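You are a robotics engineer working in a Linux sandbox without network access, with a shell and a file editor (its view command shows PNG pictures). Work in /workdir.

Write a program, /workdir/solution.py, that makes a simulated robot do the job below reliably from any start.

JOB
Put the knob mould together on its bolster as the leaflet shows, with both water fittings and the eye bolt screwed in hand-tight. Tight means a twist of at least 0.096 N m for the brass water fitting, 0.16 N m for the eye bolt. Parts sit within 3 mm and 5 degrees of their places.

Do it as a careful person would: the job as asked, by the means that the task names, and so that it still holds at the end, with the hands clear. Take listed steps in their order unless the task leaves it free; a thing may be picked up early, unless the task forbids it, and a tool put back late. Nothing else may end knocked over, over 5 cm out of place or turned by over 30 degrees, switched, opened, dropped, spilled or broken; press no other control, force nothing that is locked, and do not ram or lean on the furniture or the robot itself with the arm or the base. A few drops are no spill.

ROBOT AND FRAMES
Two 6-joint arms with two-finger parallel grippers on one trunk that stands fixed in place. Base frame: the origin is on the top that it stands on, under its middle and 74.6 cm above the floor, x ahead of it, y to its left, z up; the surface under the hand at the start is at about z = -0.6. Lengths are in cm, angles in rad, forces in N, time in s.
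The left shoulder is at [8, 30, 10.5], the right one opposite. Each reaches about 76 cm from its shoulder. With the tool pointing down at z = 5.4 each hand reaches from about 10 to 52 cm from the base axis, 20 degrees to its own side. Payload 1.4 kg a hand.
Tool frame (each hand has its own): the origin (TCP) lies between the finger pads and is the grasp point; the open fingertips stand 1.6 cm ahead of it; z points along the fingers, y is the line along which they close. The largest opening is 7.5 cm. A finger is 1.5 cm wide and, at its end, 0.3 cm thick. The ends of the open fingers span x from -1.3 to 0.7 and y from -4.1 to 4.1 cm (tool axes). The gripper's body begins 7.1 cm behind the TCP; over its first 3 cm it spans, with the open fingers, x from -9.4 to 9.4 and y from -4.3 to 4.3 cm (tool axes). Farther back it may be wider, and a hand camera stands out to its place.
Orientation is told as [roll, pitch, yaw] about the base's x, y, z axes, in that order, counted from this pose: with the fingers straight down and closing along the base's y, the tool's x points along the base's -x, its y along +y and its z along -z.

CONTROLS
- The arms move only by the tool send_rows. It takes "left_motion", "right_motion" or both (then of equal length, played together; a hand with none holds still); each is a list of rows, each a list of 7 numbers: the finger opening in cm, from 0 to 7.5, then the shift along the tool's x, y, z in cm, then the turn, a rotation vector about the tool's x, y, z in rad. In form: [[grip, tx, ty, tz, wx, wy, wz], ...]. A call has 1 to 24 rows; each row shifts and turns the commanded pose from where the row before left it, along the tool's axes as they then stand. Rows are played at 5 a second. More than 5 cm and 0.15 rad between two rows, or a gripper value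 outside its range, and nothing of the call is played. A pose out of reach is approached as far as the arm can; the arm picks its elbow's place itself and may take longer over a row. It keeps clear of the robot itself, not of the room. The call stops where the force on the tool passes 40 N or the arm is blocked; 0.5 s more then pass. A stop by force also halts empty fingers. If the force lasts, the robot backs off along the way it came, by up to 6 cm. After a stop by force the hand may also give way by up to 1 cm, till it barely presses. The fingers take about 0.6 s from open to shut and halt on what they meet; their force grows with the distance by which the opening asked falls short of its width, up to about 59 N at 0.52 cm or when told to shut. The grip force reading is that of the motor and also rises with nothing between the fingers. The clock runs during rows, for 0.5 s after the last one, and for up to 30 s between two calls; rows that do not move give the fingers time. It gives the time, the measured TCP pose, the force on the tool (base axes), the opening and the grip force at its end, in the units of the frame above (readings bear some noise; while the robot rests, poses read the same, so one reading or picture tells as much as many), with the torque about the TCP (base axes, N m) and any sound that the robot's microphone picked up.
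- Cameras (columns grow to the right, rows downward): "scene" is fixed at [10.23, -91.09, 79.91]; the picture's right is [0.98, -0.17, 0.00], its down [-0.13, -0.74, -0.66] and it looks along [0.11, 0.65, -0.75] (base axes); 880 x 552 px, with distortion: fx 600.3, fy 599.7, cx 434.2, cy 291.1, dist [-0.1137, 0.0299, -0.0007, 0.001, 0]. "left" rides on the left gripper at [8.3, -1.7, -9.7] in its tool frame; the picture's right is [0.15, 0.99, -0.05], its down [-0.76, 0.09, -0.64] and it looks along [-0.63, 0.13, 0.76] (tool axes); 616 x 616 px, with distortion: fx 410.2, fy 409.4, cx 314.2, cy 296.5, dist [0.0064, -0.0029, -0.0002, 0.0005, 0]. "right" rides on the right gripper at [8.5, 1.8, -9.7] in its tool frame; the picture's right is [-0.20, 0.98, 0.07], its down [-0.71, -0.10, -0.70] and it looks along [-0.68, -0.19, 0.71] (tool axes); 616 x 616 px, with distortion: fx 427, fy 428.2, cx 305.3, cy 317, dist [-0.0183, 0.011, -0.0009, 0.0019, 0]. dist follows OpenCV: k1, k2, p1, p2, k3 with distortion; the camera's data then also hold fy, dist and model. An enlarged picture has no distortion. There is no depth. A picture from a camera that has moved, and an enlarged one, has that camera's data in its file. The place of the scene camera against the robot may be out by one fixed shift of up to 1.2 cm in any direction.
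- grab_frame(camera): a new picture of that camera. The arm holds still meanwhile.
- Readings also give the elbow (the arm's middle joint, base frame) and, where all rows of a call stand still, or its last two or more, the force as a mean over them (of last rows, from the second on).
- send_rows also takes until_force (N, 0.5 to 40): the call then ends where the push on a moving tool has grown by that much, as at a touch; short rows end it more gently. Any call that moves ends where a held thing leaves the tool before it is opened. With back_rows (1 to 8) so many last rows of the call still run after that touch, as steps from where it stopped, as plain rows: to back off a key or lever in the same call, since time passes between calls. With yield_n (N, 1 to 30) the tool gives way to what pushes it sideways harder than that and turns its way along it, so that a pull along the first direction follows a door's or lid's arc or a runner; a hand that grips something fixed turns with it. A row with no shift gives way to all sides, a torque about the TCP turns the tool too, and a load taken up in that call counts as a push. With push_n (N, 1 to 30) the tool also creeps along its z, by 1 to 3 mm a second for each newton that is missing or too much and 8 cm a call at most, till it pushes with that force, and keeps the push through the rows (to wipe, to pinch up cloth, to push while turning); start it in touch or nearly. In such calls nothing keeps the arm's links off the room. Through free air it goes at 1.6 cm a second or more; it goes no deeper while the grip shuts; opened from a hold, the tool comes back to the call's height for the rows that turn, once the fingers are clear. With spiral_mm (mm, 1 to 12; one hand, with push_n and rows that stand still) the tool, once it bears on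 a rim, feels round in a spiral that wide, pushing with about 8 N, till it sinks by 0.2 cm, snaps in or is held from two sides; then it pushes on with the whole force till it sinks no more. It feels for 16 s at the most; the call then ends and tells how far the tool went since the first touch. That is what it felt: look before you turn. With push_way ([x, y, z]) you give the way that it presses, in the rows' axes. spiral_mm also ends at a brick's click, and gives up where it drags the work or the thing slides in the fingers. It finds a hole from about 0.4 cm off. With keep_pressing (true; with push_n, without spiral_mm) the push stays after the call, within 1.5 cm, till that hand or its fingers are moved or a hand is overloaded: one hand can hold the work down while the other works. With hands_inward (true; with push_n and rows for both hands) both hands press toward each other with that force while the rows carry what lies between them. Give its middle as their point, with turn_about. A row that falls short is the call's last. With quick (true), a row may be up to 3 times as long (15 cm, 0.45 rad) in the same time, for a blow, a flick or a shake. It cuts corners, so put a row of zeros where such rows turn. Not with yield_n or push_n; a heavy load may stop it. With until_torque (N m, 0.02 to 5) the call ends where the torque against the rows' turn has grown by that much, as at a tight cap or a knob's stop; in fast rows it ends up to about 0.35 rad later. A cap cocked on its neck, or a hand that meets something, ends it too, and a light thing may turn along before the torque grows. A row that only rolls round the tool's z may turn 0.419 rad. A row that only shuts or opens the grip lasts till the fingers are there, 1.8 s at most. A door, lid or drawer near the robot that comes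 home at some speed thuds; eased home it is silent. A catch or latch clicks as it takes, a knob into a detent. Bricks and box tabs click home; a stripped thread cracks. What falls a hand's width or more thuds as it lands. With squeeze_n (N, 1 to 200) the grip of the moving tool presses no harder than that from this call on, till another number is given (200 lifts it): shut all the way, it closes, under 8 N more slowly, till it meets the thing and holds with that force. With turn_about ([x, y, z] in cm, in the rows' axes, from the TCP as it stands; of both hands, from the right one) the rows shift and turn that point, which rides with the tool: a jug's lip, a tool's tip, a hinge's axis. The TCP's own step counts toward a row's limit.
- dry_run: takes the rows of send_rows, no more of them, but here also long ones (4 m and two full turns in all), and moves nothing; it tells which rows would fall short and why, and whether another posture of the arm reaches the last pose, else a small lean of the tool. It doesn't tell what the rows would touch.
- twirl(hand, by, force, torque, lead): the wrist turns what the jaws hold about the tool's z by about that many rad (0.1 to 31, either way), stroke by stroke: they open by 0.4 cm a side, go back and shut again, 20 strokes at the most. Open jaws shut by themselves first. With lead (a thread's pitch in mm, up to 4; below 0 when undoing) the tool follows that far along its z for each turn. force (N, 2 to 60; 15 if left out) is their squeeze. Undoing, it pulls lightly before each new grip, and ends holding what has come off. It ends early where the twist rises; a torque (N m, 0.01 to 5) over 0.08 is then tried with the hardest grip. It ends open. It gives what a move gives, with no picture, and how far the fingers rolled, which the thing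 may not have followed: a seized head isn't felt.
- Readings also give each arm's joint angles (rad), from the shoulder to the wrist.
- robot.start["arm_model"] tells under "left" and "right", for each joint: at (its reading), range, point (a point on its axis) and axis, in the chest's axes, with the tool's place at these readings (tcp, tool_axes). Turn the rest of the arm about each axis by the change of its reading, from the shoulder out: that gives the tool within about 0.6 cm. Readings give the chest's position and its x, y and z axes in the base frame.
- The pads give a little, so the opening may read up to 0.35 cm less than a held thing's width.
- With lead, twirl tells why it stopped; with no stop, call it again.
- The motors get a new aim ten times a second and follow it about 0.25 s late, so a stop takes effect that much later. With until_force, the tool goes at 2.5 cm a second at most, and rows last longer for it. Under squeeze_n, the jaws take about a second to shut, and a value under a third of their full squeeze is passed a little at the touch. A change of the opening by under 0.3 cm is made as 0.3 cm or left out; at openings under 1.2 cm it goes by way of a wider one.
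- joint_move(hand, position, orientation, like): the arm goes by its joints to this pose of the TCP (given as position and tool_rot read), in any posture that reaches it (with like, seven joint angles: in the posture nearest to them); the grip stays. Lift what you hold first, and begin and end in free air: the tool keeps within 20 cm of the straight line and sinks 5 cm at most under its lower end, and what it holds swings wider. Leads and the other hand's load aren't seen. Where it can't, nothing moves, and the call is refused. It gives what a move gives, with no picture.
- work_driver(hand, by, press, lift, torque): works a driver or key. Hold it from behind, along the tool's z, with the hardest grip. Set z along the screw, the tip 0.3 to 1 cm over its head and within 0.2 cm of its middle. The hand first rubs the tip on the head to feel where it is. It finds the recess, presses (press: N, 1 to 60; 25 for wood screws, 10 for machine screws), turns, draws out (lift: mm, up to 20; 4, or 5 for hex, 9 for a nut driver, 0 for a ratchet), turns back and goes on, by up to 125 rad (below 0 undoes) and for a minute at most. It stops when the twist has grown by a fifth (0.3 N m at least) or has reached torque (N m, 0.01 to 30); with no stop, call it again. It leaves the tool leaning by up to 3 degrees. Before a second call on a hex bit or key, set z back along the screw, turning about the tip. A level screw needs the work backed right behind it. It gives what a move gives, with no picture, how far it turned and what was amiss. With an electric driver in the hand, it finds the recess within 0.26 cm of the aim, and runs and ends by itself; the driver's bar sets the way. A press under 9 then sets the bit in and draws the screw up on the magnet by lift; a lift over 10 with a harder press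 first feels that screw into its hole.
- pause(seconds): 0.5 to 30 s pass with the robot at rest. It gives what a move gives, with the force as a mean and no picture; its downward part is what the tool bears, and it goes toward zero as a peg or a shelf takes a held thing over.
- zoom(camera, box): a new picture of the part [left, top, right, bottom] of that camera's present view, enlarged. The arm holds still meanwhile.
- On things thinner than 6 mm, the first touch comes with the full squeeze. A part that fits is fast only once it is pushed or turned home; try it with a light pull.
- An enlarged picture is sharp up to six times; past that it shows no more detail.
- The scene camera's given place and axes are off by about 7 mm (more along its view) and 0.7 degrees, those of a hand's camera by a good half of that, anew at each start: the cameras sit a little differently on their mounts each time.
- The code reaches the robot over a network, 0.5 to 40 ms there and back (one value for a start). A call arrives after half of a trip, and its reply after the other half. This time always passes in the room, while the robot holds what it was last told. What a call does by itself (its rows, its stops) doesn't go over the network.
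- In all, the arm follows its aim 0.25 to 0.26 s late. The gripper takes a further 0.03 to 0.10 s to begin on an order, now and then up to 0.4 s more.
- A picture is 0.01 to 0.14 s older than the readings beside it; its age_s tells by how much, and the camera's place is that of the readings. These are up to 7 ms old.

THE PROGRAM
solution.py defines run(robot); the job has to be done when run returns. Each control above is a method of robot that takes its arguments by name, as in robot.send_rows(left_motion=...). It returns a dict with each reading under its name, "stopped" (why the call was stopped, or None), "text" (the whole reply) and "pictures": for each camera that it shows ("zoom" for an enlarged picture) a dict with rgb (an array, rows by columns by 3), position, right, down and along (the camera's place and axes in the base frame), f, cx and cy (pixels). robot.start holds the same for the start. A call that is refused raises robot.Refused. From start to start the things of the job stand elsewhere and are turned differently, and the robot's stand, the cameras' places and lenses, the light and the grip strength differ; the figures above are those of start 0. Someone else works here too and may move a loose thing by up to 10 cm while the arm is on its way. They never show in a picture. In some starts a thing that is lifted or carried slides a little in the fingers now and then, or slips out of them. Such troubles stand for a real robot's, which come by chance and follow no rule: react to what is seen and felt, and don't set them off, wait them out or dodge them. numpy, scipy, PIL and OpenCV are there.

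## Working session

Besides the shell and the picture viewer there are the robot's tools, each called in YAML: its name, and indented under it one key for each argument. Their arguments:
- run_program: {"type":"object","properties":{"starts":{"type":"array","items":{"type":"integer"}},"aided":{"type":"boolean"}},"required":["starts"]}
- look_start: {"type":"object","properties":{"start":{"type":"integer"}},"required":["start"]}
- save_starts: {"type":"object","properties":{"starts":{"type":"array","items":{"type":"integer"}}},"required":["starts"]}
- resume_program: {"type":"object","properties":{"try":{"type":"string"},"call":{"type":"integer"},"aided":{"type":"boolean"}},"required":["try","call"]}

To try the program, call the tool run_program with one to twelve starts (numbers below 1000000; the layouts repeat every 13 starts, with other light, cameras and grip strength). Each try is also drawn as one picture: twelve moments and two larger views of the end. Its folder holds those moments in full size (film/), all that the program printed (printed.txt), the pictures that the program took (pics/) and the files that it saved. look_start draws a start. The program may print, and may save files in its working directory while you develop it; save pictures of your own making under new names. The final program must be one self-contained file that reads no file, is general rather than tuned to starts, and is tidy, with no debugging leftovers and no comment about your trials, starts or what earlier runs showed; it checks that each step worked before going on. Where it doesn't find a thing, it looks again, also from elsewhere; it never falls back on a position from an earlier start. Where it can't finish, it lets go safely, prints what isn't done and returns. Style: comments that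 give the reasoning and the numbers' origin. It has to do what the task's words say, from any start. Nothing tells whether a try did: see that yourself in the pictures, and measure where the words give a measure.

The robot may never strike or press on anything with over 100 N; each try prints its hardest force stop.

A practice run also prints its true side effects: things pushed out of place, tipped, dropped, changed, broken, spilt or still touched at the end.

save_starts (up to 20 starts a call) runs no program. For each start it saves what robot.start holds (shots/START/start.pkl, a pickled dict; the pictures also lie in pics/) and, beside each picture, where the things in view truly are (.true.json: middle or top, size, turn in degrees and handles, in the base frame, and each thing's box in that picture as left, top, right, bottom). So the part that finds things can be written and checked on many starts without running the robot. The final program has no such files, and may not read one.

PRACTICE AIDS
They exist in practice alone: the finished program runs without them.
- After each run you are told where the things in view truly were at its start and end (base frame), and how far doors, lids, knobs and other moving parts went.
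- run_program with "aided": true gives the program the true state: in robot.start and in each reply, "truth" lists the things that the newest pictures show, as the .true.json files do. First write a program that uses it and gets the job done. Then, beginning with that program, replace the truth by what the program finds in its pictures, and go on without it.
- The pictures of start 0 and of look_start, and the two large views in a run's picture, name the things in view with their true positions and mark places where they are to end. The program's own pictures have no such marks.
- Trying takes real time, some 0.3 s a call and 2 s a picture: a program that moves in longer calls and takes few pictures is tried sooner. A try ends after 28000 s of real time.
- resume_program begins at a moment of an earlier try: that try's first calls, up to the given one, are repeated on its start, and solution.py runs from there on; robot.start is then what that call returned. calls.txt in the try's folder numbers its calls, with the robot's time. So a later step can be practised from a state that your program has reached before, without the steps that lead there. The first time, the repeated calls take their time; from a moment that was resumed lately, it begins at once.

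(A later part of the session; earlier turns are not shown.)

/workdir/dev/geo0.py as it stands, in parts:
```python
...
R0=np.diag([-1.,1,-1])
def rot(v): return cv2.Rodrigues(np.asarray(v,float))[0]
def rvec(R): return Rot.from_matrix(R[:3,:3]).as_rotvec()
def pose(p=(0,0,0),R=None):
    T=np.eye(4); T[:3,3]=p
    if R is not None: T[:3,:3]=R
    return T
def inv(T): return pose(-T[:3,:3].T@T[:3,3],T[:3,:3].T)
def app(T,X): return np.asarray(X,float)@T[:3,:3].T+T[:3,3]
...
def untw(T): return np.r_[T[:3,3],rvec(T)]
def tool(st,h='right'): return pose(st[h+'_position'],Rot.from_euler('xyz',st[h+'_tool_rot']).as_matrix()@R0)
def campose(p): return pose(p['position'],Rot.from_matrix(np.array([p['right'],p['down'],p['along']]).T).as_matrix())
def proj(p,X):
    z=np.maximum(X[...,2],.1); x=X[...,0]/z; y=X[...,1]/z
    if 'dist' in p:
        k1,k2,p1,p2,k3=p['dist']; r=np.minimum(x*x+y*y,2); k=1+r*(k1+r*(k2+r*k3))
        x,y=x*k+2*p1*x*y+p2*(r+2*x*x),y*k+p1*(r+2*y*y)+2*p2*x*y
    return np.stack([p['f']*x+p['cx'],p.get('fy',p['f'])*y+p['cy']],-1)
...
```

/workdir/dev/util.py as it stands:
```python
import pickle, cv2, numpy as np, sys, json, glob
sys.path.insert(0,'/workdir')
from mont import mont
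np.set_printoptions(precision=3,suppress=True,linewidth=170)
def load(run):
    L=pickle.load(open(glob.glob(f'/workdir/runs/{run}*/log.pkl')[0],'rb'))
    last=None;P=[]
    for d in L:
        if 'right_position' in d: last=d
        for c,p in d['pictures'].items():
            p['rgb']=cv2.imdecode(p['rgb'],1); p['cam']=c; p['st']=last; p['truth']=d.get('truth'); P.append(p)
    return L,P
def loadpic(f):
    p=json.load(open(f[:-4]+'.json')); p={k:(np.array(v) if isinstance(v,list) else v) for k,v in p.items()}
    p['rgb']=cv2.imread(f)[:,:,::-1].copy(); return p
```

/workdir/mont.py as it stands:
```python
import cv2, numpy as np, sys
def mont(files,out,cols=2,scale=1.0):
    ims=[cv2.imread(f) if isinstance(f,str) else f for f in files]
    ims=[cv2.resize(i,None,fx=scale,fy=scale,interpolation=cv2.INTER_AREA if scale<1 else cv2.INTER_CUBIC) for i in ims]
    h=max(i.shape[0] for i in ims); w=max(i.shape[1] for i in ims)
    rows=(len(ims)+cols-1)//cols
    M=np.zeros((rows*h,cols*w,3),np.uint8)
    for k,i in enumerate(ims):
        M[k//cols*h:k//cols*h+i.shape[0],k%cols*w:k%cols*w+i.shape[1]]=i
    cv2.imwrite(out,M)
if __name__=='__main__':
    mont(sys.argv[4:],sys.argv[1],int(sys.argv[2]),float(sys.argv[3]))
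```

View /workdir/v/a.png

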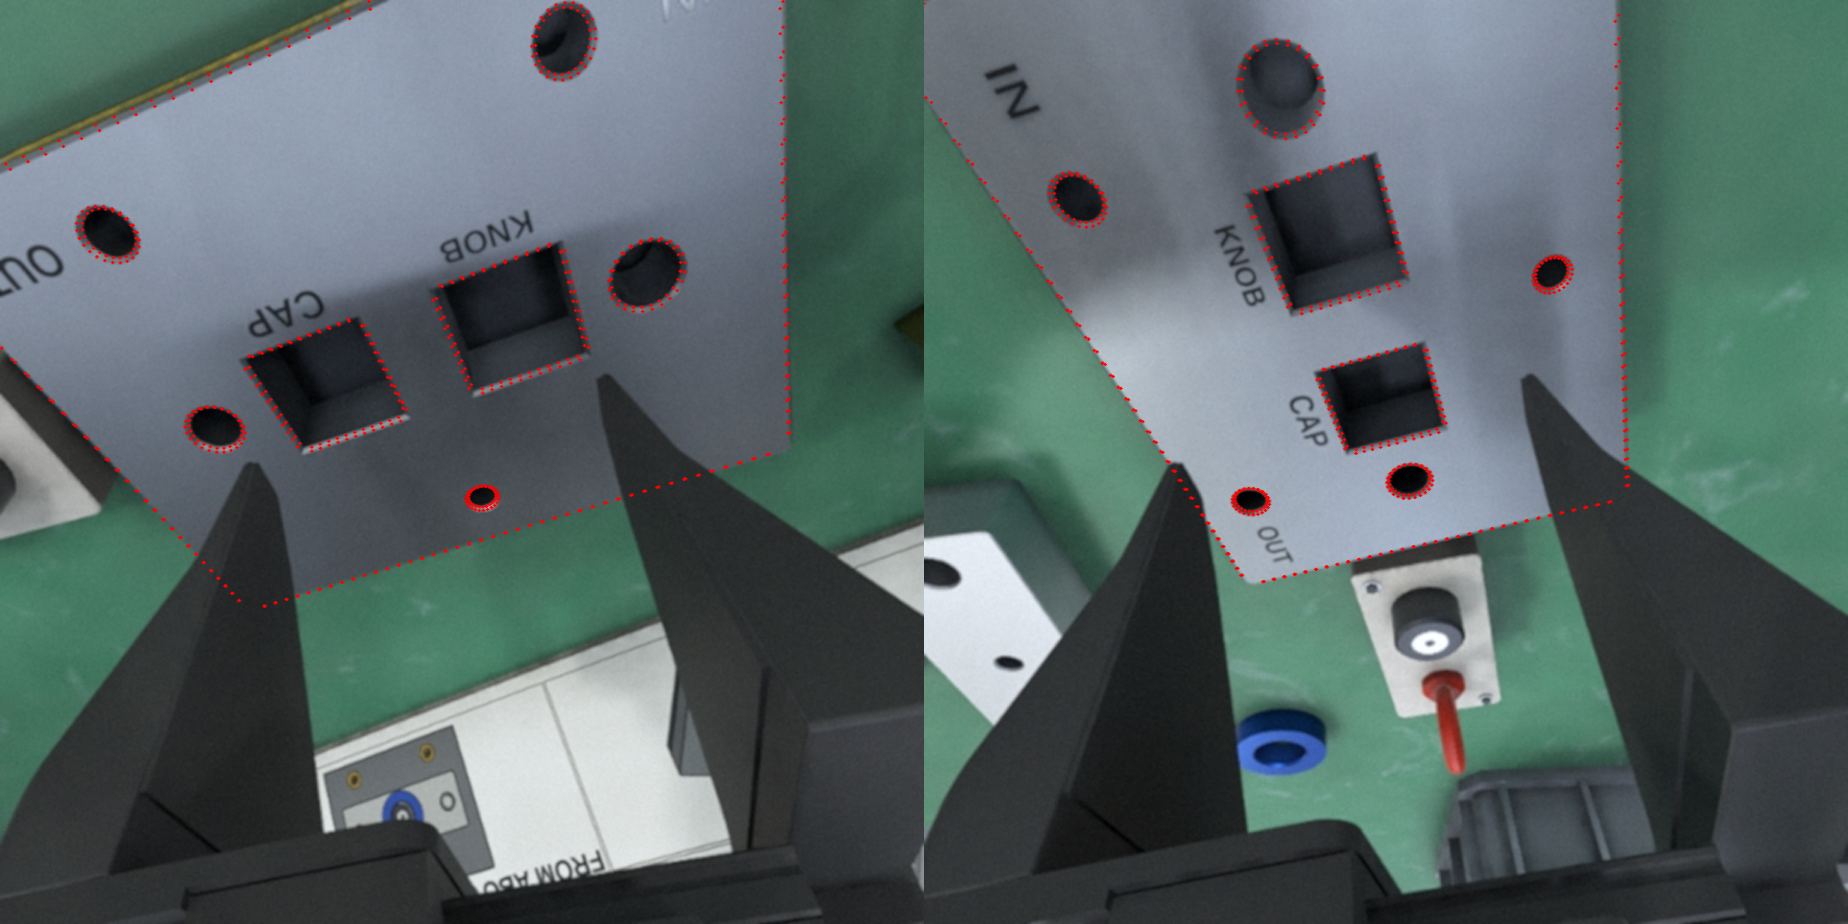

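```bash
cd /workdir/dev; cat >> geo0.py <<'E'
class Kin:
    def __init__(s,start,h='right'):
        m=start['arm_model'][h]; s.j=[0,1,3,4,5,6]; c=np.array([0,0,start['chest position'][2]])
        s.at=np.array(m['at'])[s.j]; s.range=np.array(m['range'])[s.j]; s.pt=np.array(m['point'])[s.j]+c
        s.ax=np.array(m['axis'])[s.j]; s.ax/=np.linalg.norm(s.ax,axis=1)[:,None]
        s.T0=pose(np.array(m['tcp'])+c,Rot.from_matrix(np.array(m['tool_axes']).T).as_matrix())
    def fk(s,q,jac=False):
        T=np.eye(4); ax=[];pt=[]
        for a,p,d in zip(s.ax,s.pt,q-s.at):
            ax.append(T[:3,:3]@a); pt.append(app(T,p)); R=rot(a*d); T=T@pose(p-R@p,R)
        T=T@s.T0
        if jac: ax=np.array(ax); return T,np.c_[np.cross(ax,T[:3,3]-np.array(pt)),ax].T
        return T
    def ik(s,T,q):
        q=np.array(q,float)
        for i in range(30):
            C,J=s.fk(q,True); e=np.r_[T[:3,3]-C[:3,3],rvec(T[:3,:3]@C[:3,:3].T)]
            if np.abs(e).max()<1e-5: break
            d=np.linalg.solve(J,e); q+=d*min(1,.4/np.abs(d).max())
        return q
E
python - <<'E'
from util import *
from geo0 import *
L,P=load('004'); K=Kin(L[0])
prev=None
for d in [d for d in L if d['tag']=='go'][:53]:
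    q=np.array(d['right_joint angles'])[K.j]; T=tool(d); q2=K.ik(T,q); qc=K.ik(pose(*d['cmd']),q)
    if prev is not None: print('fkerr',(K.fk(q)[:3,3]-T[:3,3]).round(2),'dcmd',((qc-prev)*1000).round().astype(int),'lag',((q2-qc)*1000).round().astype(int))
    prev=qc
for r in (8,10,12,15,20,25,30,35,40,45,50,53):
    zs=[z for z in np.arange(0,30,.5) if (lambda q:(q>K.range[:,0]+.02).all() and (q<K.range[:,1]-.02).all() and np.abs(K.fk(q)[:3,3]-[6+r,-30,z]).max()<.01)(K.ik(pose([6+r,-30,z],R0),[0,.4,1.3,1.4,1.57,0]))]
    print(r,zs[:1],zs[-1:])
E
```

```text
fkerr [ 0.03 -0.03 -0.04] dcmd [551 111 -51 -60   0 551] lag [ -3  -8  12  -1 -11  -5]
fkerr [-0.02  0.02 -0.04] dcmd [0 0 0 0 0 0] lag [ -2  -9  12  -1 -11  -4]
fkerr [-0.02  0.02 -0.04] dcmd [0 0 0 0 0 0] lag [ -2  -9  12  -1 -11  -4]
fkerr [-0.02  0.02 -0.04] dcmd [0 0 0 0 0 0] lag [ -2  -9  12  -1 -11  -4]
fkerr [ 0.02 -0.02  0.02] dcmd [ -1   8 -10   2   0  -1] lag [ -1  -7  10  -1 -11  -3]
fkerr [-0.01 -0.   -0.04] dcmd [ -1   8 -10   2   0  -1] lag [  1  -5   6  -3 -12  -1]
fkerr [ 0.03 -0.   -0.01] dcmd [ -1   8 -10   2   0  -1] lag [  0  -4   4  -2 -12  -2]
fkerr [ 0.02 -0.03  0.03] dcmd [ -1   8 -10   2   0  -1] lag [  1  -5   5  -3 -12   1]
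fkerr [ 0.01 -0.04 -0.02] dcmd [ -1   8 -10   2   0  -1] lag [  2  -4   3  -1 -12   2]
fkerr [ 0.02 -0.01 -0.03] dcmd [ -1   8 -10   2   0  -1] lag [  5  -4   1   3 -10   3]
fkerr [-0.03 -0.01 -0.05] dcmd [ 1 -8 10 -2  0  1] lag [ -1   2  -6   1 -12   1]
fkerr [ 0.03 -0.04 -0.02] dcmd [ 1 -8 10 -2  0  1] lag [  0   9  -8   4 -11   0]
fkerr [ 0.01 -0.01  0.01] dcmd [ 1 -8 10 -2  0  1] lag [  0   9 -11   6 -11  -2]
fkerr [ 0.03 -0.04 -0.  ] dcmd [ 1 -8 10 -2  0  1] lag [  0   7  -5   5 -12  -2]
fkerr [-0.01 -0.    0.02] dcmd [ 1 -8 10 -2  0  1] lag [  0   8  -7   5 -12  -2]
fkerr [ 0.02  0.   -0.  ] dcmd [ 1 -8 10 -2  0  1] lag [ -2   8  -6   5 -12  -4]
fkerr [ 0.04 -0.01  0.02] dcmd [ 6  2 -2  0  0  6] lag [ -1   6  -4   5 -11  -3]
fkerr [0.04 0.02 0.03] dcmd [ 6  2 -2  0  0  6] lag [ -3   4  -1   4 -12  -5]
fkerr [0.05 0.02 0.  ] dcmd [ 6  2 -2  0  0  6] lag [ -3   2   1   5 -11  -5]
fkerr [ 0.02 -0.    0.01] dcmd [ 6  2 -2  0  0  6] lag [ -2   2   2   4 -11  -5]
fkerr [ 0.04 -0.01  0.  ] dcmd [ 6  2 -2  0  0  6] lag [ -2   0   2   5 -12  -5]
fkerr [ 0.    0.01 -0.01] dcmd [ 6  2 -2  0  0  6] lag [ -2  -1   2   5 -12  -5]
fkerr [ 0.   -0.   -0.01] dcmd [-6 -2  2  0  0 -6] lag [  1  -1   2   3 -12  -1]
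fkerr [ 0.   -0.   -0.02] dcmd [-6 -2  2  0  0 -6] lag [  2   1  -1   4 -12   0]
fkerr [-0.01  0.02  0.  ] dcmd [-6 -2  2  0  0 -6] lag [  5   4  -3   4 -10   3]
fkerr [ 0.    0.04 -0.01] dcmd [-6 -2  2  0  0 -6] lag [  4   5  -5   5 -10   2]
fkerr [-0.01  0.   -0.02] dcmd [-6 -2  2  0  0 -6] lag [  3   5  -2   5 -11   3]
fkerr [-0.02  0.   -0.04] dcmd [-6 -2  2  0  0 -6] lag [  3   6  -4   6 -11   3]
fkerr [0.03 0.01 0.02] dcmd [ 0  1 -9  8  0  0] lag [  3   3   6   0 -11   1]
fkerr [ 0.03 -0.01  0.01] dcmd [ 0  1 -9  8  0  0] lag [ 5  5  1 -1 -9  3]
fkerr [-0.    0.03 -0.01] dcmd [ 0  1 -9  8  0  0] lag [ 2  3  5 -3 -9  2]
fkerr [ 0.03 -0.    0.04] dcmd [ 0  1 -9  8  0  0] lag [ 4  3  5 -2 -9  2]
fkerr [-0.04 -0.02  0.01] dcmd [ 0  1 -9  8  0  0] lag [  4   2   4  -3 -10   2]
fkerr [-0.04  0.    0.  ] dcmd [ 0  1 -9  8  0  0] lag [  3   1   6  -6 -11   1]
fkerr [-0.02  0.01  0.  ] dcmd [ 0 -1  9 -8  0  0] lag [  2   2  -3   1 -10   2]
fkerr [-0.   -0.01  0.02] dcmd [ 0 -1  9 -8  0  0] lag [  3   2  -2   5 -10   3]
fkerr [0.01 0.05 0.02] dcmd [ 0 -1  9 -8  0  0] lag [  2   4  -3   7 -11   0]
fkerr [0.02 0.   0.02] dcmd [ 0 -1  9 -8  0  0] lag [  3   3  -4   6 -10   1]
fkerr [0.03 0.   0.  ] dcmd [ 0 -1  9 -8  0  0] lag [  3   5  -4   7 -11   1]
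fkerr [ 0.03  0.01 -0.  ] dcmd [ 0 -1  9 -8  0  0] lag [  2   5  -3   6 -11   0]
fkerr [-0.03  0.03 -0.04] dcmd [   0   11  225 -236    0    0] lag [  1  -7 -10  11 -11   0]
fkerr [0.   0.01 0.01] dcmd [  29 -145  171  -26    0   29] lag [ -5   5  -7   9 -11  -8]
fkerr [ 0.04 -0.02 -0.03] dcmd [158  59 -67   8   0 158] lag [ -4  -8   9   1 -12  -6]
fkerr [ 0.01 -0.    0.01] dcmd [-329  -88   98  -10    0 -329] lag [ 3  8 -6  4 -4  1]
fkerr [ 0.02 -0.01 -0.01] dcmd [ 120  324 -401   77    0  120] lag [-2 -7  8 -8 -8 -4]
fkerr [0.04 0.01 0.01] dcmd [  88 -159  130   29    0 -412] lag [-1  3  0 -6 -1  3]
fkerr [ 0.   -0.    0.01] dcmd [  60  -35   43   -8    0 -440] lag [-6  7 -5  6 -2  1]
fkerr [0.02 0.01 0.04] dcmd [  50  -79   92  -13    0 -550] lag [-4  2 -1  3 -2  4]
fkerr [-0.03 -0.02 -0.03] dcmd [-110  114 -135   21    0  990] lag [ 5 -5  3 -1 -1 -5]
fkerr [-0.03  0.02 -0.03] dcmd [-126  -34   42   -8    0  874] lag [ 2  3  0  1  1 -7]
fkerr [0.04 0.04 0.02] dcmd [-44 -63  74 -11   0 456] lag [ 3  6 -5  5  1 -4]
fkerr [ 0.04  0.   -0.02] dcmd [-16 -80  88  -8   0 484] lag [ 1  4 -7  5  0 -3]
8 [np.float64(0.0)] [np.float64(13.0)]
10 [np.float64(0.0)] [np.float64(14.0)]
12 [np.float64(0.0)] [np.float64(15.0)]
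15 [np.float64(0.0)] [np.float64(16.0)]
20 [np.float64(0.0)] [np.float64(17.0)]
25 [np.float64(0.0)] [np.float64(17.0)]
30 [np.float64(0.0)] [np.float64(16.0)]
35 [np.float64(0.0)] [np.float64(14.0)]
40 [np.float64(0.0)] [np.float64(10.5)]
45 [np.float64(0.0)] [np.float64(4.5)]
50 [] []
53 [] []
```

save_starts:
  starts: [20,21,22,23,24,25,26,27,28,29,30,31,32,33,34,35,36,37,38,47]

```text
shots/20: start.pkl, pics/000_scene.true.json, pics/000_right.true.json, pics/000_left.true.json
shots/21: start.pkl, 
shots/22: start.pkl, pics/000_scene.true.json, pics/000_right.true.json, pics/000_left.true.json
shots/23: start.pkl, pics/000_scene.true.json, pics/000_right.true.json, pics/000_left.true.json
shots/24: start.pkl, pics/000_scene.true.json, pics/000_right.true.json, pics/000_left.true.json
shots/25: start.pkl, pics/000_scene.true.json, pics/000_right.true.json, pics/000_left.true.json
shots/26: start.pkl, pics/000_scene.true.json, pics/000_right.true.json, pics/000_left.true.json
shots/27: start.pkl, pics/000_scene.true.json, pics/000_right.true.json, pics/000_left.true.json
shots/28: start.pkl, pics/000_scene.true.json, pics/000_right.true.json, pics/000_left.true.json
shots/29: start.pkl, pics/000_scene.true.json, pics/000_right.true.json, pics/000_left.true.json
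shots/30: start.pkl, pics/000_scene.true.json, pics/000_right.true.json, pics/000_left.true.json
shots/31: start.pkl, pics/000_scene.true.json, pics/000_right.true.json, pics/000_left.true.json
shots/32: start.pkl, pics/000_scene.true.json, pics/000_right.true.json, pics/000_left.true.json
shots/33: start.pkl, pics/000_scene.true.json, pics/000_right.true.json, pics/000_left.true.json
shots/34: start.pkl, 
shots/35: start.pkl, pics/000_scene.true.json, pics/000_right.true.json, pics/000_left.true.json
shots/36: start.pkl, pics/000_scene.true.json, pics/000_right.true.json, pics/000_left.true.json
shots/37: start.pkl, pics/000_scene.true.json, pics/000_right.true.json, pics/000_left.true.json
shots/38: start.pkl, pics/000_scene.true.json, pics/000_right.true.json, pics/000_left.true.json
shots/47: start.pkl, 
```

```bash
cd /workdir/dev; cat > mklay.py <<'E'
import json,glob
lay={}
for f in glob.glob('../shots/*/pics/*.true.json'):
    s=int(f.split('/')[2]); L=lay.setdefault(s%13,[])
    for t in json.load(open(f))['things']:
        t.pop('box',None)
        if not any(u['name']==t['name'] and u['centre']==t['centre'] and u['yaw']==t['yaw'] for u in L): L.append(t)
json.dump(lay,open('lay.json','w'))
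for k in sorted(lay):
    print(k,len([t for t in lay[k] if t['name'] not in('crate','leaflet')]),[(t['centre'],t['size'],t['yaw']) for t in lay[k] if t['name']=='leaflet'],[(t['centre'],t['yaw'],t['tilt']) for t in lay[k] if t['name']=='crate' and t['centre'][1]<0])
for t in lay[8]: print(t['name'],t['centre'],t['yaw'])
E
python mklay.py
```

```text
0 11 [([52.1, -35.6, 11.8], [39.4, 18.0, 24.9], -72.0)] []
1 11 [] [([34.4, -74.8, 2.7], -11.0, 0)]
2 11 [([47.9, -22.2, 12.2], [39.0, 17.9, 24.6], -80.0)] []
3 11 [] [([34.2, -80.6, 3.6], -34.0, 0)]
4 11 [([52.4, -27.5, 12.7], [41.0, 18.8, 25.9], -93.0)] [([39.1, -72.1, 3.5], 179.0, 180)]
5 11 [([62.4, -26.0, 13.9], [45.0, 20.7, 28.4], -91.0)] []
6 11 [([57.5, -9.9, 12.4], [40.5, 18.6, 25.6], -70.0)] [([39.6, -67.6, 3.0], -12.0, 0)]
7 11 [([51.3, -33.6, 13.3], [44.5, 20.4, 28.1], -110.0)] []
9 11 [] [([49.3, -71.1, 3.3], -8.0, 0)]
10 11 [] [([46.4, -71.5, 3.6], -22.0, 0)]
11 11 [([51.0, -12.0, 12.3], [41.0, 18.8, 25.9], -84.0)] [([45.0, -68.2, 2.9], -7.0, 0)]
12 11 [] [([31.6, -76.6, 3.2], 9.0, 0)]Traceback (most recent call last):
  File "/workdir/dev/mklay.py", line 11, in <module>
    for t in lay[8]: print(t['name'],t['centre'],t['yaw'])
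             ~~~^^^
KeyError: 8
```

```bash
cd /workdir/dev; cat > base1.py <<'E'
import time, pickle, os, json
def rz(a): return rot([0,0,a])
def down(p,yaw=0,lean=0): return pose(p,rz(yaw)@rot([0,-lean,0])@R0)
class A:
    def __init__(s,robot):
        s.r=robot; s.K=Kin(robot.start); s.log=[]; s.cmd=tool(robot.start); s.g=7.5; s.rec('start',robot.start)
    def rec(s,tag,r):
        if 'right_position' in r: s.last=r; s.T=tool(r); s.q=np.array(r['right_joint angles'])[s.K.j]
        d={k:v for k,v in r.items() if k!='pictures'}
        d['pictures']={c:{k:(v if k!='rgb' else cv2.imencode('.png',v)[1]) for k,v in p.items()} for c,p in r.get('pictures',{}).items()}
        for p in d['pictures'].values(): p['tag']=tag
        d['tag']=tag; d['cmd']=s.cmd.copy(); s.log.append(d)
    def save(s): pickle.dump(s.log,open('log.pkl','wb'))
    def ok(s,T):
        az=np.arctan2(T[1,3]+30,T[0,3]-6); yaw=np.arctan2(-T[0,1],T[1,1])
        q=s.K.ik(T,[az,.2,1.6,1.3,1.57,(az-yaw+np.pi)%(2*np.pi)-np.pi])
        return (q>s.K.range[:,0]+.02).all() and (q<s.K.range[:,1]-.02).all() and np.abs(s.K.fk(q)-T).max()<.01,q
    def go(s,T,hold=0,g=None,**k):
        if g is not None: s.g=g
        ok,q1=s.ok(T)
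        if not ok: print('unreach',T[:3,3],q1); return False
        q0=s.K.ik(s.cmd,s.q); n=int(max(np.abs(q1-q0).sum()/.14,np.linalg.norm(T[:3,3]-s.cmd[:3,3])/2.5))+1
        Ts=[s.cmd]+[s.K.fk(q0+(q1-q0)*(i+1)/n) for i in range(n)]
        rows=[[s.g,*map(float,untw(inv(a)@b))] for a,b in zip(Ts,Ts[1:])]+[[s.g,0,0,0,0,0,0]]*hold
        for i in range(0,len(rows),24):
            r=s.r.send_rows(right_motion=rows[i:i+24],**k)
            bad=r['stopped'] or 'out of reach' in r['text']
            if bad: break
        s.cmd=T; s.rec('go',r)
        if bad or np.linalg.norm(s.T[:3,3]-T[:3,3])>1.2:
            print('BAD',T[:3,3],s.T[:3,3],[l for l in r['text'].split('\n') if not l.startswith(('left_','right_','chest'))]); s.cmd=s.T; return False
        return True
    def pic(s,tag,c='right'):
        r=s.r.grab_frame(camera=c); s.rec(tag,r); return r['pictures'][c]
    def zoom(s,tag,box,c='right'):
        r=s.r.zoom(camera=c,box=[int(b) for b in box]); s.rec(tag,r); return r['pictures']['zoom']
E
cat geo0.py base1.py > ../solution.py; cat >> ../solution.py <<'E'
def run(robot):
    a=A(robot)
    try: main(a,robot)
    finally: a.save()
def main(a,robot):
    lay=json.load(open('/workdir/dev/lay.json'))
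    b=[t for t in robot.start['truth'] if t['name']=='mould bolster'][0]
    L=[l for l in lay.values() if any(t['centre']==b['centre'] for t in l)][0]
    def pol(r,az,z): return [6+r*np.cos(az),-30+r*np.sin(az),z]
    def zoomat(tag,X,w,c='right'):
        p=a.pic(tag) if c=='right' else robot.start['pictures']['scene']
        u=proj(p,app(inv(campose(p)),X)); h=w if c=='right' else w*552/880; H,W=p['rgb'].shape[:2]
        u=np.clip(u,[w/2,h/2],[W-w/2,H-h/2])
        a.zoom(tag+'_z',[u[0]-w/2,u[1]-h/2,u[0]+w/2,u[1]+h/2],c)
    az=a.q[0]
    a.go(down(pol(25,az,15),az))
    for az in (-1.1,-.55,0,.55,1.1):
        a.go(down(pol(25,az,15.5),az)); a.pic('survey_r')
    a.go(down(pol(36,.65,12.5),.65)); a.pic('survey_r')
    a.go(down(pol(37,.6,14),.6+1.4)); a.pic('survey_t')
    for az in (1.,.5,0,-.5,-1.,-1.4):
        a.go(down(pol(27 if az>-.3 else 23,az,16),az+1.4)); a.pic('survey_t')
    c=np.array(b['centre'])
    zoomat('leaflet',c+[24,0,13],330,'scene')
    zoomat('scene_bolster',c,200,'scene')
    a.go(down(pol(25,-1.,15),-1))
    B=pose([c[0],c[1],b['foot_top_z'][1]],rz(np.radians(b['yaw']))); y0=np.radians(b['yaw']+90)
    for x,y,z,yaw,lean in [(0,-2,11,0,0),(0,2,5,0,0),(2,0,9,1.4,0),(0,0,5,1.2,.2),(-2,0,9,-1.3,0),(-1,-3,6,-.6,.25),(-5,-5.2,4,0,0),(5,-5.2,4,0,0),(0,-2,4,0,0),(0,-6,11,0,0)]:
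        if a.go(down(app(B,[x,y,z]),y0+yaw,lean)):
            a.pic('cal')
            if (x,y,z)==(0,-2,4):
                for box in ([0,0,308,308],[308,0,616,308],[0,250,308,558],[308,250,616,558]): a.zoom('mosaic',box)
                for g in (5.5,3,1.5,0):
                    a.go(a.cmd,g=g,hold=3); a.pic('finger')
                    if g in (3,0): a.zoom('finger_z',[180,200,440,460])
                a.go(a.cmd,g=7.5,hold=3)
    order=['thick guide pillar','thin guide pillar','brass water fitting','round knob core','oblong cap core','sprue bush','eye bolt','locating ring','cavity plate']
    for n in order:
        for t in L:
            if t['name']!=n: continue
            c=np.array(t['centre']); az=np.arctan2(c[1]+30,c[0]-6); z0=b['foot_top_z'][0]
            yaw=az if n!='cavity plate' else np.radians(t['yaw'])
            for lean in (0,.15,.3,.45,.6):
                T=down([c[0],c[1],z0+11],yaw,lean)
                if a.ok(T)[0]: break
            if a.go(T): zoomat(n,c,220 if n!='cavity plate' else 400)
E
```

```text
(no output)
```

run_program:
  starts: [0,1,2,3]
  aided: true

```text
start 0: the program ran to its end; ended at 89 s after 95 calls; force stops 0; side effects: none; picture: runs/006_start0/film.png
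truly, at the start (base frame, cm): thick guide pillar middle [24.6, -10.4, 2.8], turned -93.0 degrees; round knob core middle [33.1, -11.0, 1.2], turned -67.0 degrees; oblong cap core middle [32.7, -5.7, 1.2], turned -13.0 degrees; cavity plate middle [14.7, -46.6, 0.8], turned -108.0 degrees; sprue bush middle [25.4, -42.3, 1.9], turned -93.0 degrees; locating ring middle [27.5, -60.2, 0.0], turned -118.0 degrees; brass water fitting middle [24.9, -4.5, 1.7], turned -93.0 degrees; eye bolt middle [25.1, -47.8, 3.8], turned -93.0 degrees; crate middle [39.3, 27.3, 2.7], turned -4.0 degrees; leaflet middle [52.1, -35.6, 11.8], turned -72.0 degrees; mould bolster middle [25.6, -28.5, 1.1], turned -92.0 degrees; crate middle [69.4, 20.1, 5.8], turned -91.0 degrees
truly, at the end (base frame, cm): thick guide pillar middle [24.6, -10.4, 2.8], turned -93.0 degrees; round knob core middle [33.1, -11.0, 1.2], turned -67.0 degrees; oblong cap core middle [32.7, -5.7, 1.2], turned -13.0 degrees; cavity plate middle [14.7, -46.6, 0.8], turned -108.0 degrees; sprue bush middle [25.4, -42.3, 1.9], turned -93.0 degrees; locating ring middle [27.5, -60.2, 0.0], turned -118.0 degrees; brass water fitting middle [24.9, -4.5, 1.7], turned -93.0 degrees; brass water fitting middle [19.1, -4.2, 1.7], turned -93.0 degrees; eye bolt middle [25.1, -47.8, 3.8], turned -93.0 degrees; crate middle [39.3, 27.3, 2.7], turned -4.0 degrees; mould bolster middle [25.6, -28.5, 1.1], turned -92.0 degrees; crate middle [69.4, 20.1, 5.8], turned -91.0 degrees; crate middle [31.2, -77.9, 2.7], turned -3.0 degrees; leaflet middle [52.9, -43.3, 11.8], turned -74.0 degrees

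start 1: the program ran to its end; ended at 89 s after 95 calls; force stops 0; side effects: none; picture: runs/006_start1/film.png
truly, at the start (base frame, cm): thick guide pillar middle [25.8, -5.3, 2.9], turned -89.0 degrees; thin guide pillar middle [19.4, -5.4, 2.5], turned -89.0 degrees; round knob core middle [38.3, -2.0, 1.2], turned -85.0 degrees; oblong cap core middle [32.3, 0.2, 1.2], turned -36.0 degrees; cavity plate middle [19.6, -45.5, 0.7], turned -83.0 degrees; sprue bush middle [28.5, -36.6, 1.9], turned -89.0 degrees; locating ring middle [29.4, -50.0, -0.1], turned -76.0 degrees; brass water fitting middle [25.7, 1.1, 1.7], turned -89.0 degrees; brass water fitting middle [19.4, 1.0, 1.7], turned -89.0 degrees; eye bolt middle [28.6, -42.6, 4.0], turned -89.0 degrees; crate middle [37.2, 32.1, 2.7], turned -7.0 degrees; crate middle [34.4, -74.8, 2.7], turned -11.0 degrees; crate middle [65.4, 29.8, 5.2], turned -100.0 degrees; mould bolster middle [27.3, -21.1, 1.0], turned -89.0 degrees
truly, at the end (base frame, cm): thick guide pillar middle [25.8, -5.3, 2.9], turned -89.0 degrees; thin guide pillar middle [19.4, -5.4, 2.5], turned -89.0 degrees; round knob core middle [38.3, -2.0, 1.2], turned -85.0 degrees; oblong cap core middle [32.3, 0.2, 1.2], turned -36.0 degrees; cavity plate middle [19.6, -45.5, 0.7], turned -83.0 degrees; sprue bush middle [28.5, -36.6, 1.9], turned -89.0 degrees; locating ring middle [29.4, -50.0, -0.1], turned -76.0 degrees; brass water fitting middle [25.7, 1.1, 1.7], turned -89.0 degrees; brass water fitting middle [19.4, 1.0, 1.7], turned -89.0 degrees; eye bolt middle [28.6, -42.6, 4.0], turned -89.0 degrees; crate middle [37.2, 32.1, 2.7], turned -7.0 degrees; mould bolster middle [27.3, -21.1, 1.0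], turned -89.0 degrees; crate middle [65.4, 29.8, 5.2], turned -100.0 degrees; crate middle [34.4, -74.8, 2.7], turned -11.0 degrees; leaflet middle [56.6, -29.1, 12.7], turned -88.0 degrees

start 2: the program ran to its end; ended at 91 s after 95 calls; force stops 0; side effects: none; picture: runs/006_start2/film.png
truly, at the start (base frame, cm): thick guide pillar middle [25.2, -6.5, 3.2], turned -85.0 degrees; thin guide pillar middle [19.4, -7.0, 2.9], turned -85.0 degrees; round knob core middle [31.6, 4.7, 1.7], turned -102.0 degrees; oblong cap core middle [29.8, -9.8, 1.7], turned 15.0 degrees; cavity plate middle [14.7, -46.3, 1.2], turned -105.0 degrees; sprue bush middle [30.6, -38.1, 2.3], turned -85.0 degrees; locating ring middle [37.4, -54.8, 0.5], turned -70.0 degrees; brass water fitting middle [24.7, -0.8, 2.2], turned -85.0 degrees; brass water fitting middle [18.9, -1.3, 2.2], turned -85.0 degrees; eye bolt middle [31.1, -43.4, 4.2], turned -85.0 degrees; leaflet middle [47.9, -22.2, 12.2], turned -80.0 degrees; crate middle [33.4, 32.3, 3.3], turned 6.0 degrees; mould bolster middle [28.2, -22.4, 1.6], turned -85.0 degrees; crate middle [63.2, 30.7, 5.9], turned -80.0 degrees
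truly, at the end (base frame, cm): thick guide pillar middle [25.2, -6.5, 3.2], turned -85.0 degrees; thin guide pillar middle [19.4, -7.0, 2.9], turned -85.0 degrees; round knob core middle [31.6, 4.7, 1.7], turned -102.0 degrees; oblong cap core middle [29.8, -9.8, 1.7], turned 15.0 degrees; cavity plate middle [14.7, -46.3, 1.2], turned -105.0 degrees; sprue bush middle [30.6, -38.1, 2.3], turned -85.0 degrees; locating ring middle [37.4, -54.8, 0.5], turned -70.0 degrees; brass water fitting middle [24.7, -0.8, 2.2], turned -85.0 degrees; brass water fitting middle [18.9, -1.3, 2.2], turned -85.0 degrees; eye bolt middle [31.1, -43.4, 4.2], turned -85.0 degrees; crate middle [33.4, 32.3, 3.3], turned 6.0 degrees; crate middle [63.2, 30.7, 5.9], turned -80.0 degrees; mould bolster middle [28.2, -22.4, 1.6], turned -85.0 degrees; crate middle [37.2, -75.4, 3.3], turned 25.0 degrees; leaflet middle [47.9, -22.2, 12.2], turned -80.0 degrees

start 3: the program ran to its end; ended at 88 s after 95 calls; force stops 0; side effects: none; picture: runs/006_start3/film.png
truly, at the start (base frame, cm): thick guide pillar middle [22.4, -12.2, 3.5], turned -95.0 degrees; thin guide pillar middle [28.6, -12.7, 3.1], turned -95.0 degrees; round knob core middle [37.2, -5.2, 1.8], turned -89.0 degrees; oblong cap core middle [36.3, -12.4, 1.8], turned 41.0 degrees; cavity plate middle [15.8, -49.1, 1.3], turned -76.0 degrees; sprue bush middle [28.5, -44.2, 2.5], turned -95.0 degrees; locating ring middle [33.3, -61.9, 0.5], turned -85.0 degrees; brass water fitting middle [29.1, -6.4, 2.4], turned -95.0 degrees; brass water fitting middle [22.9, -5.9, 2.4], turned -95.0 degrees; eye bolt middle [28.0, -50.0, 4.6], turned -95.0 degrees; crate middle [44.9, 28.8, 3.6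], turned -5.0 degrees; crate middle [34.2, -80.6, 3.6], turned -34.0 degrees; mould bolster middle [33.2, -28.6, 1.7], turned -110.0 degrees; crate middle [74.8, 16.9, 10.4], turned -93.0 degrees
truly, at the end (base frame, cm): thick guide pillar middle [22.4, -12.2, 3.5], turned -95.0 degrees; thin guide pillar middle [28.6, -12.7, 3.1], turned -95.0 degrees; round knob core middle [37.2, -5.2, 1.8], turned -89.0 degrees; oblong cap core middle [36.3, -12.4, 1.8], turned 41.0 degrees; cavity plate middle [15.8, -49.1, 1.3], turned -76.0 degrees; sprue bush middle [28.5, -44.2, 2.5], turned -95.0 degrees; locating ring middle [33.3, -61.9, 0.5], turned -85.0 degrees; brass water fitting middle [29.1, -6.4, 2.4], turned -95.0 degrees; brass water fitting middle [22.9, -5.9, 2.4], turned -95.0 degrees; eye bolt middle [28.0, -50.0, 4.6], turned -95.0 degrees; crate middle [44.9, 28.8, 3.6], turned -5.0 degrees; mould bolster middle [33.2, -28.6, 1.7], turned -110.0 degrees; crate middle [34.2, -80.6, 3.6], turned -34.0 degrees; crate middle [74.8, 16.9, 10.4], turned -93.0 degrees
```

```bash
cd /workdir/dev; cat ../runs/006*/printed.txt; python - <<'E'
from util import *
L,P=load('006_start1')
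mont([p['rgb'][:,:,::-1] for p in P if p['tag'].startswith('survey')],'../v/a.png',5,.6)
mont([p['rgb'][:,:,::-1] for p in P if p['tag'].endswith('_z') and p['rgb'].shape[1]==616],'../v/b.png',4,.75)
E
```

```text
(no output)
```

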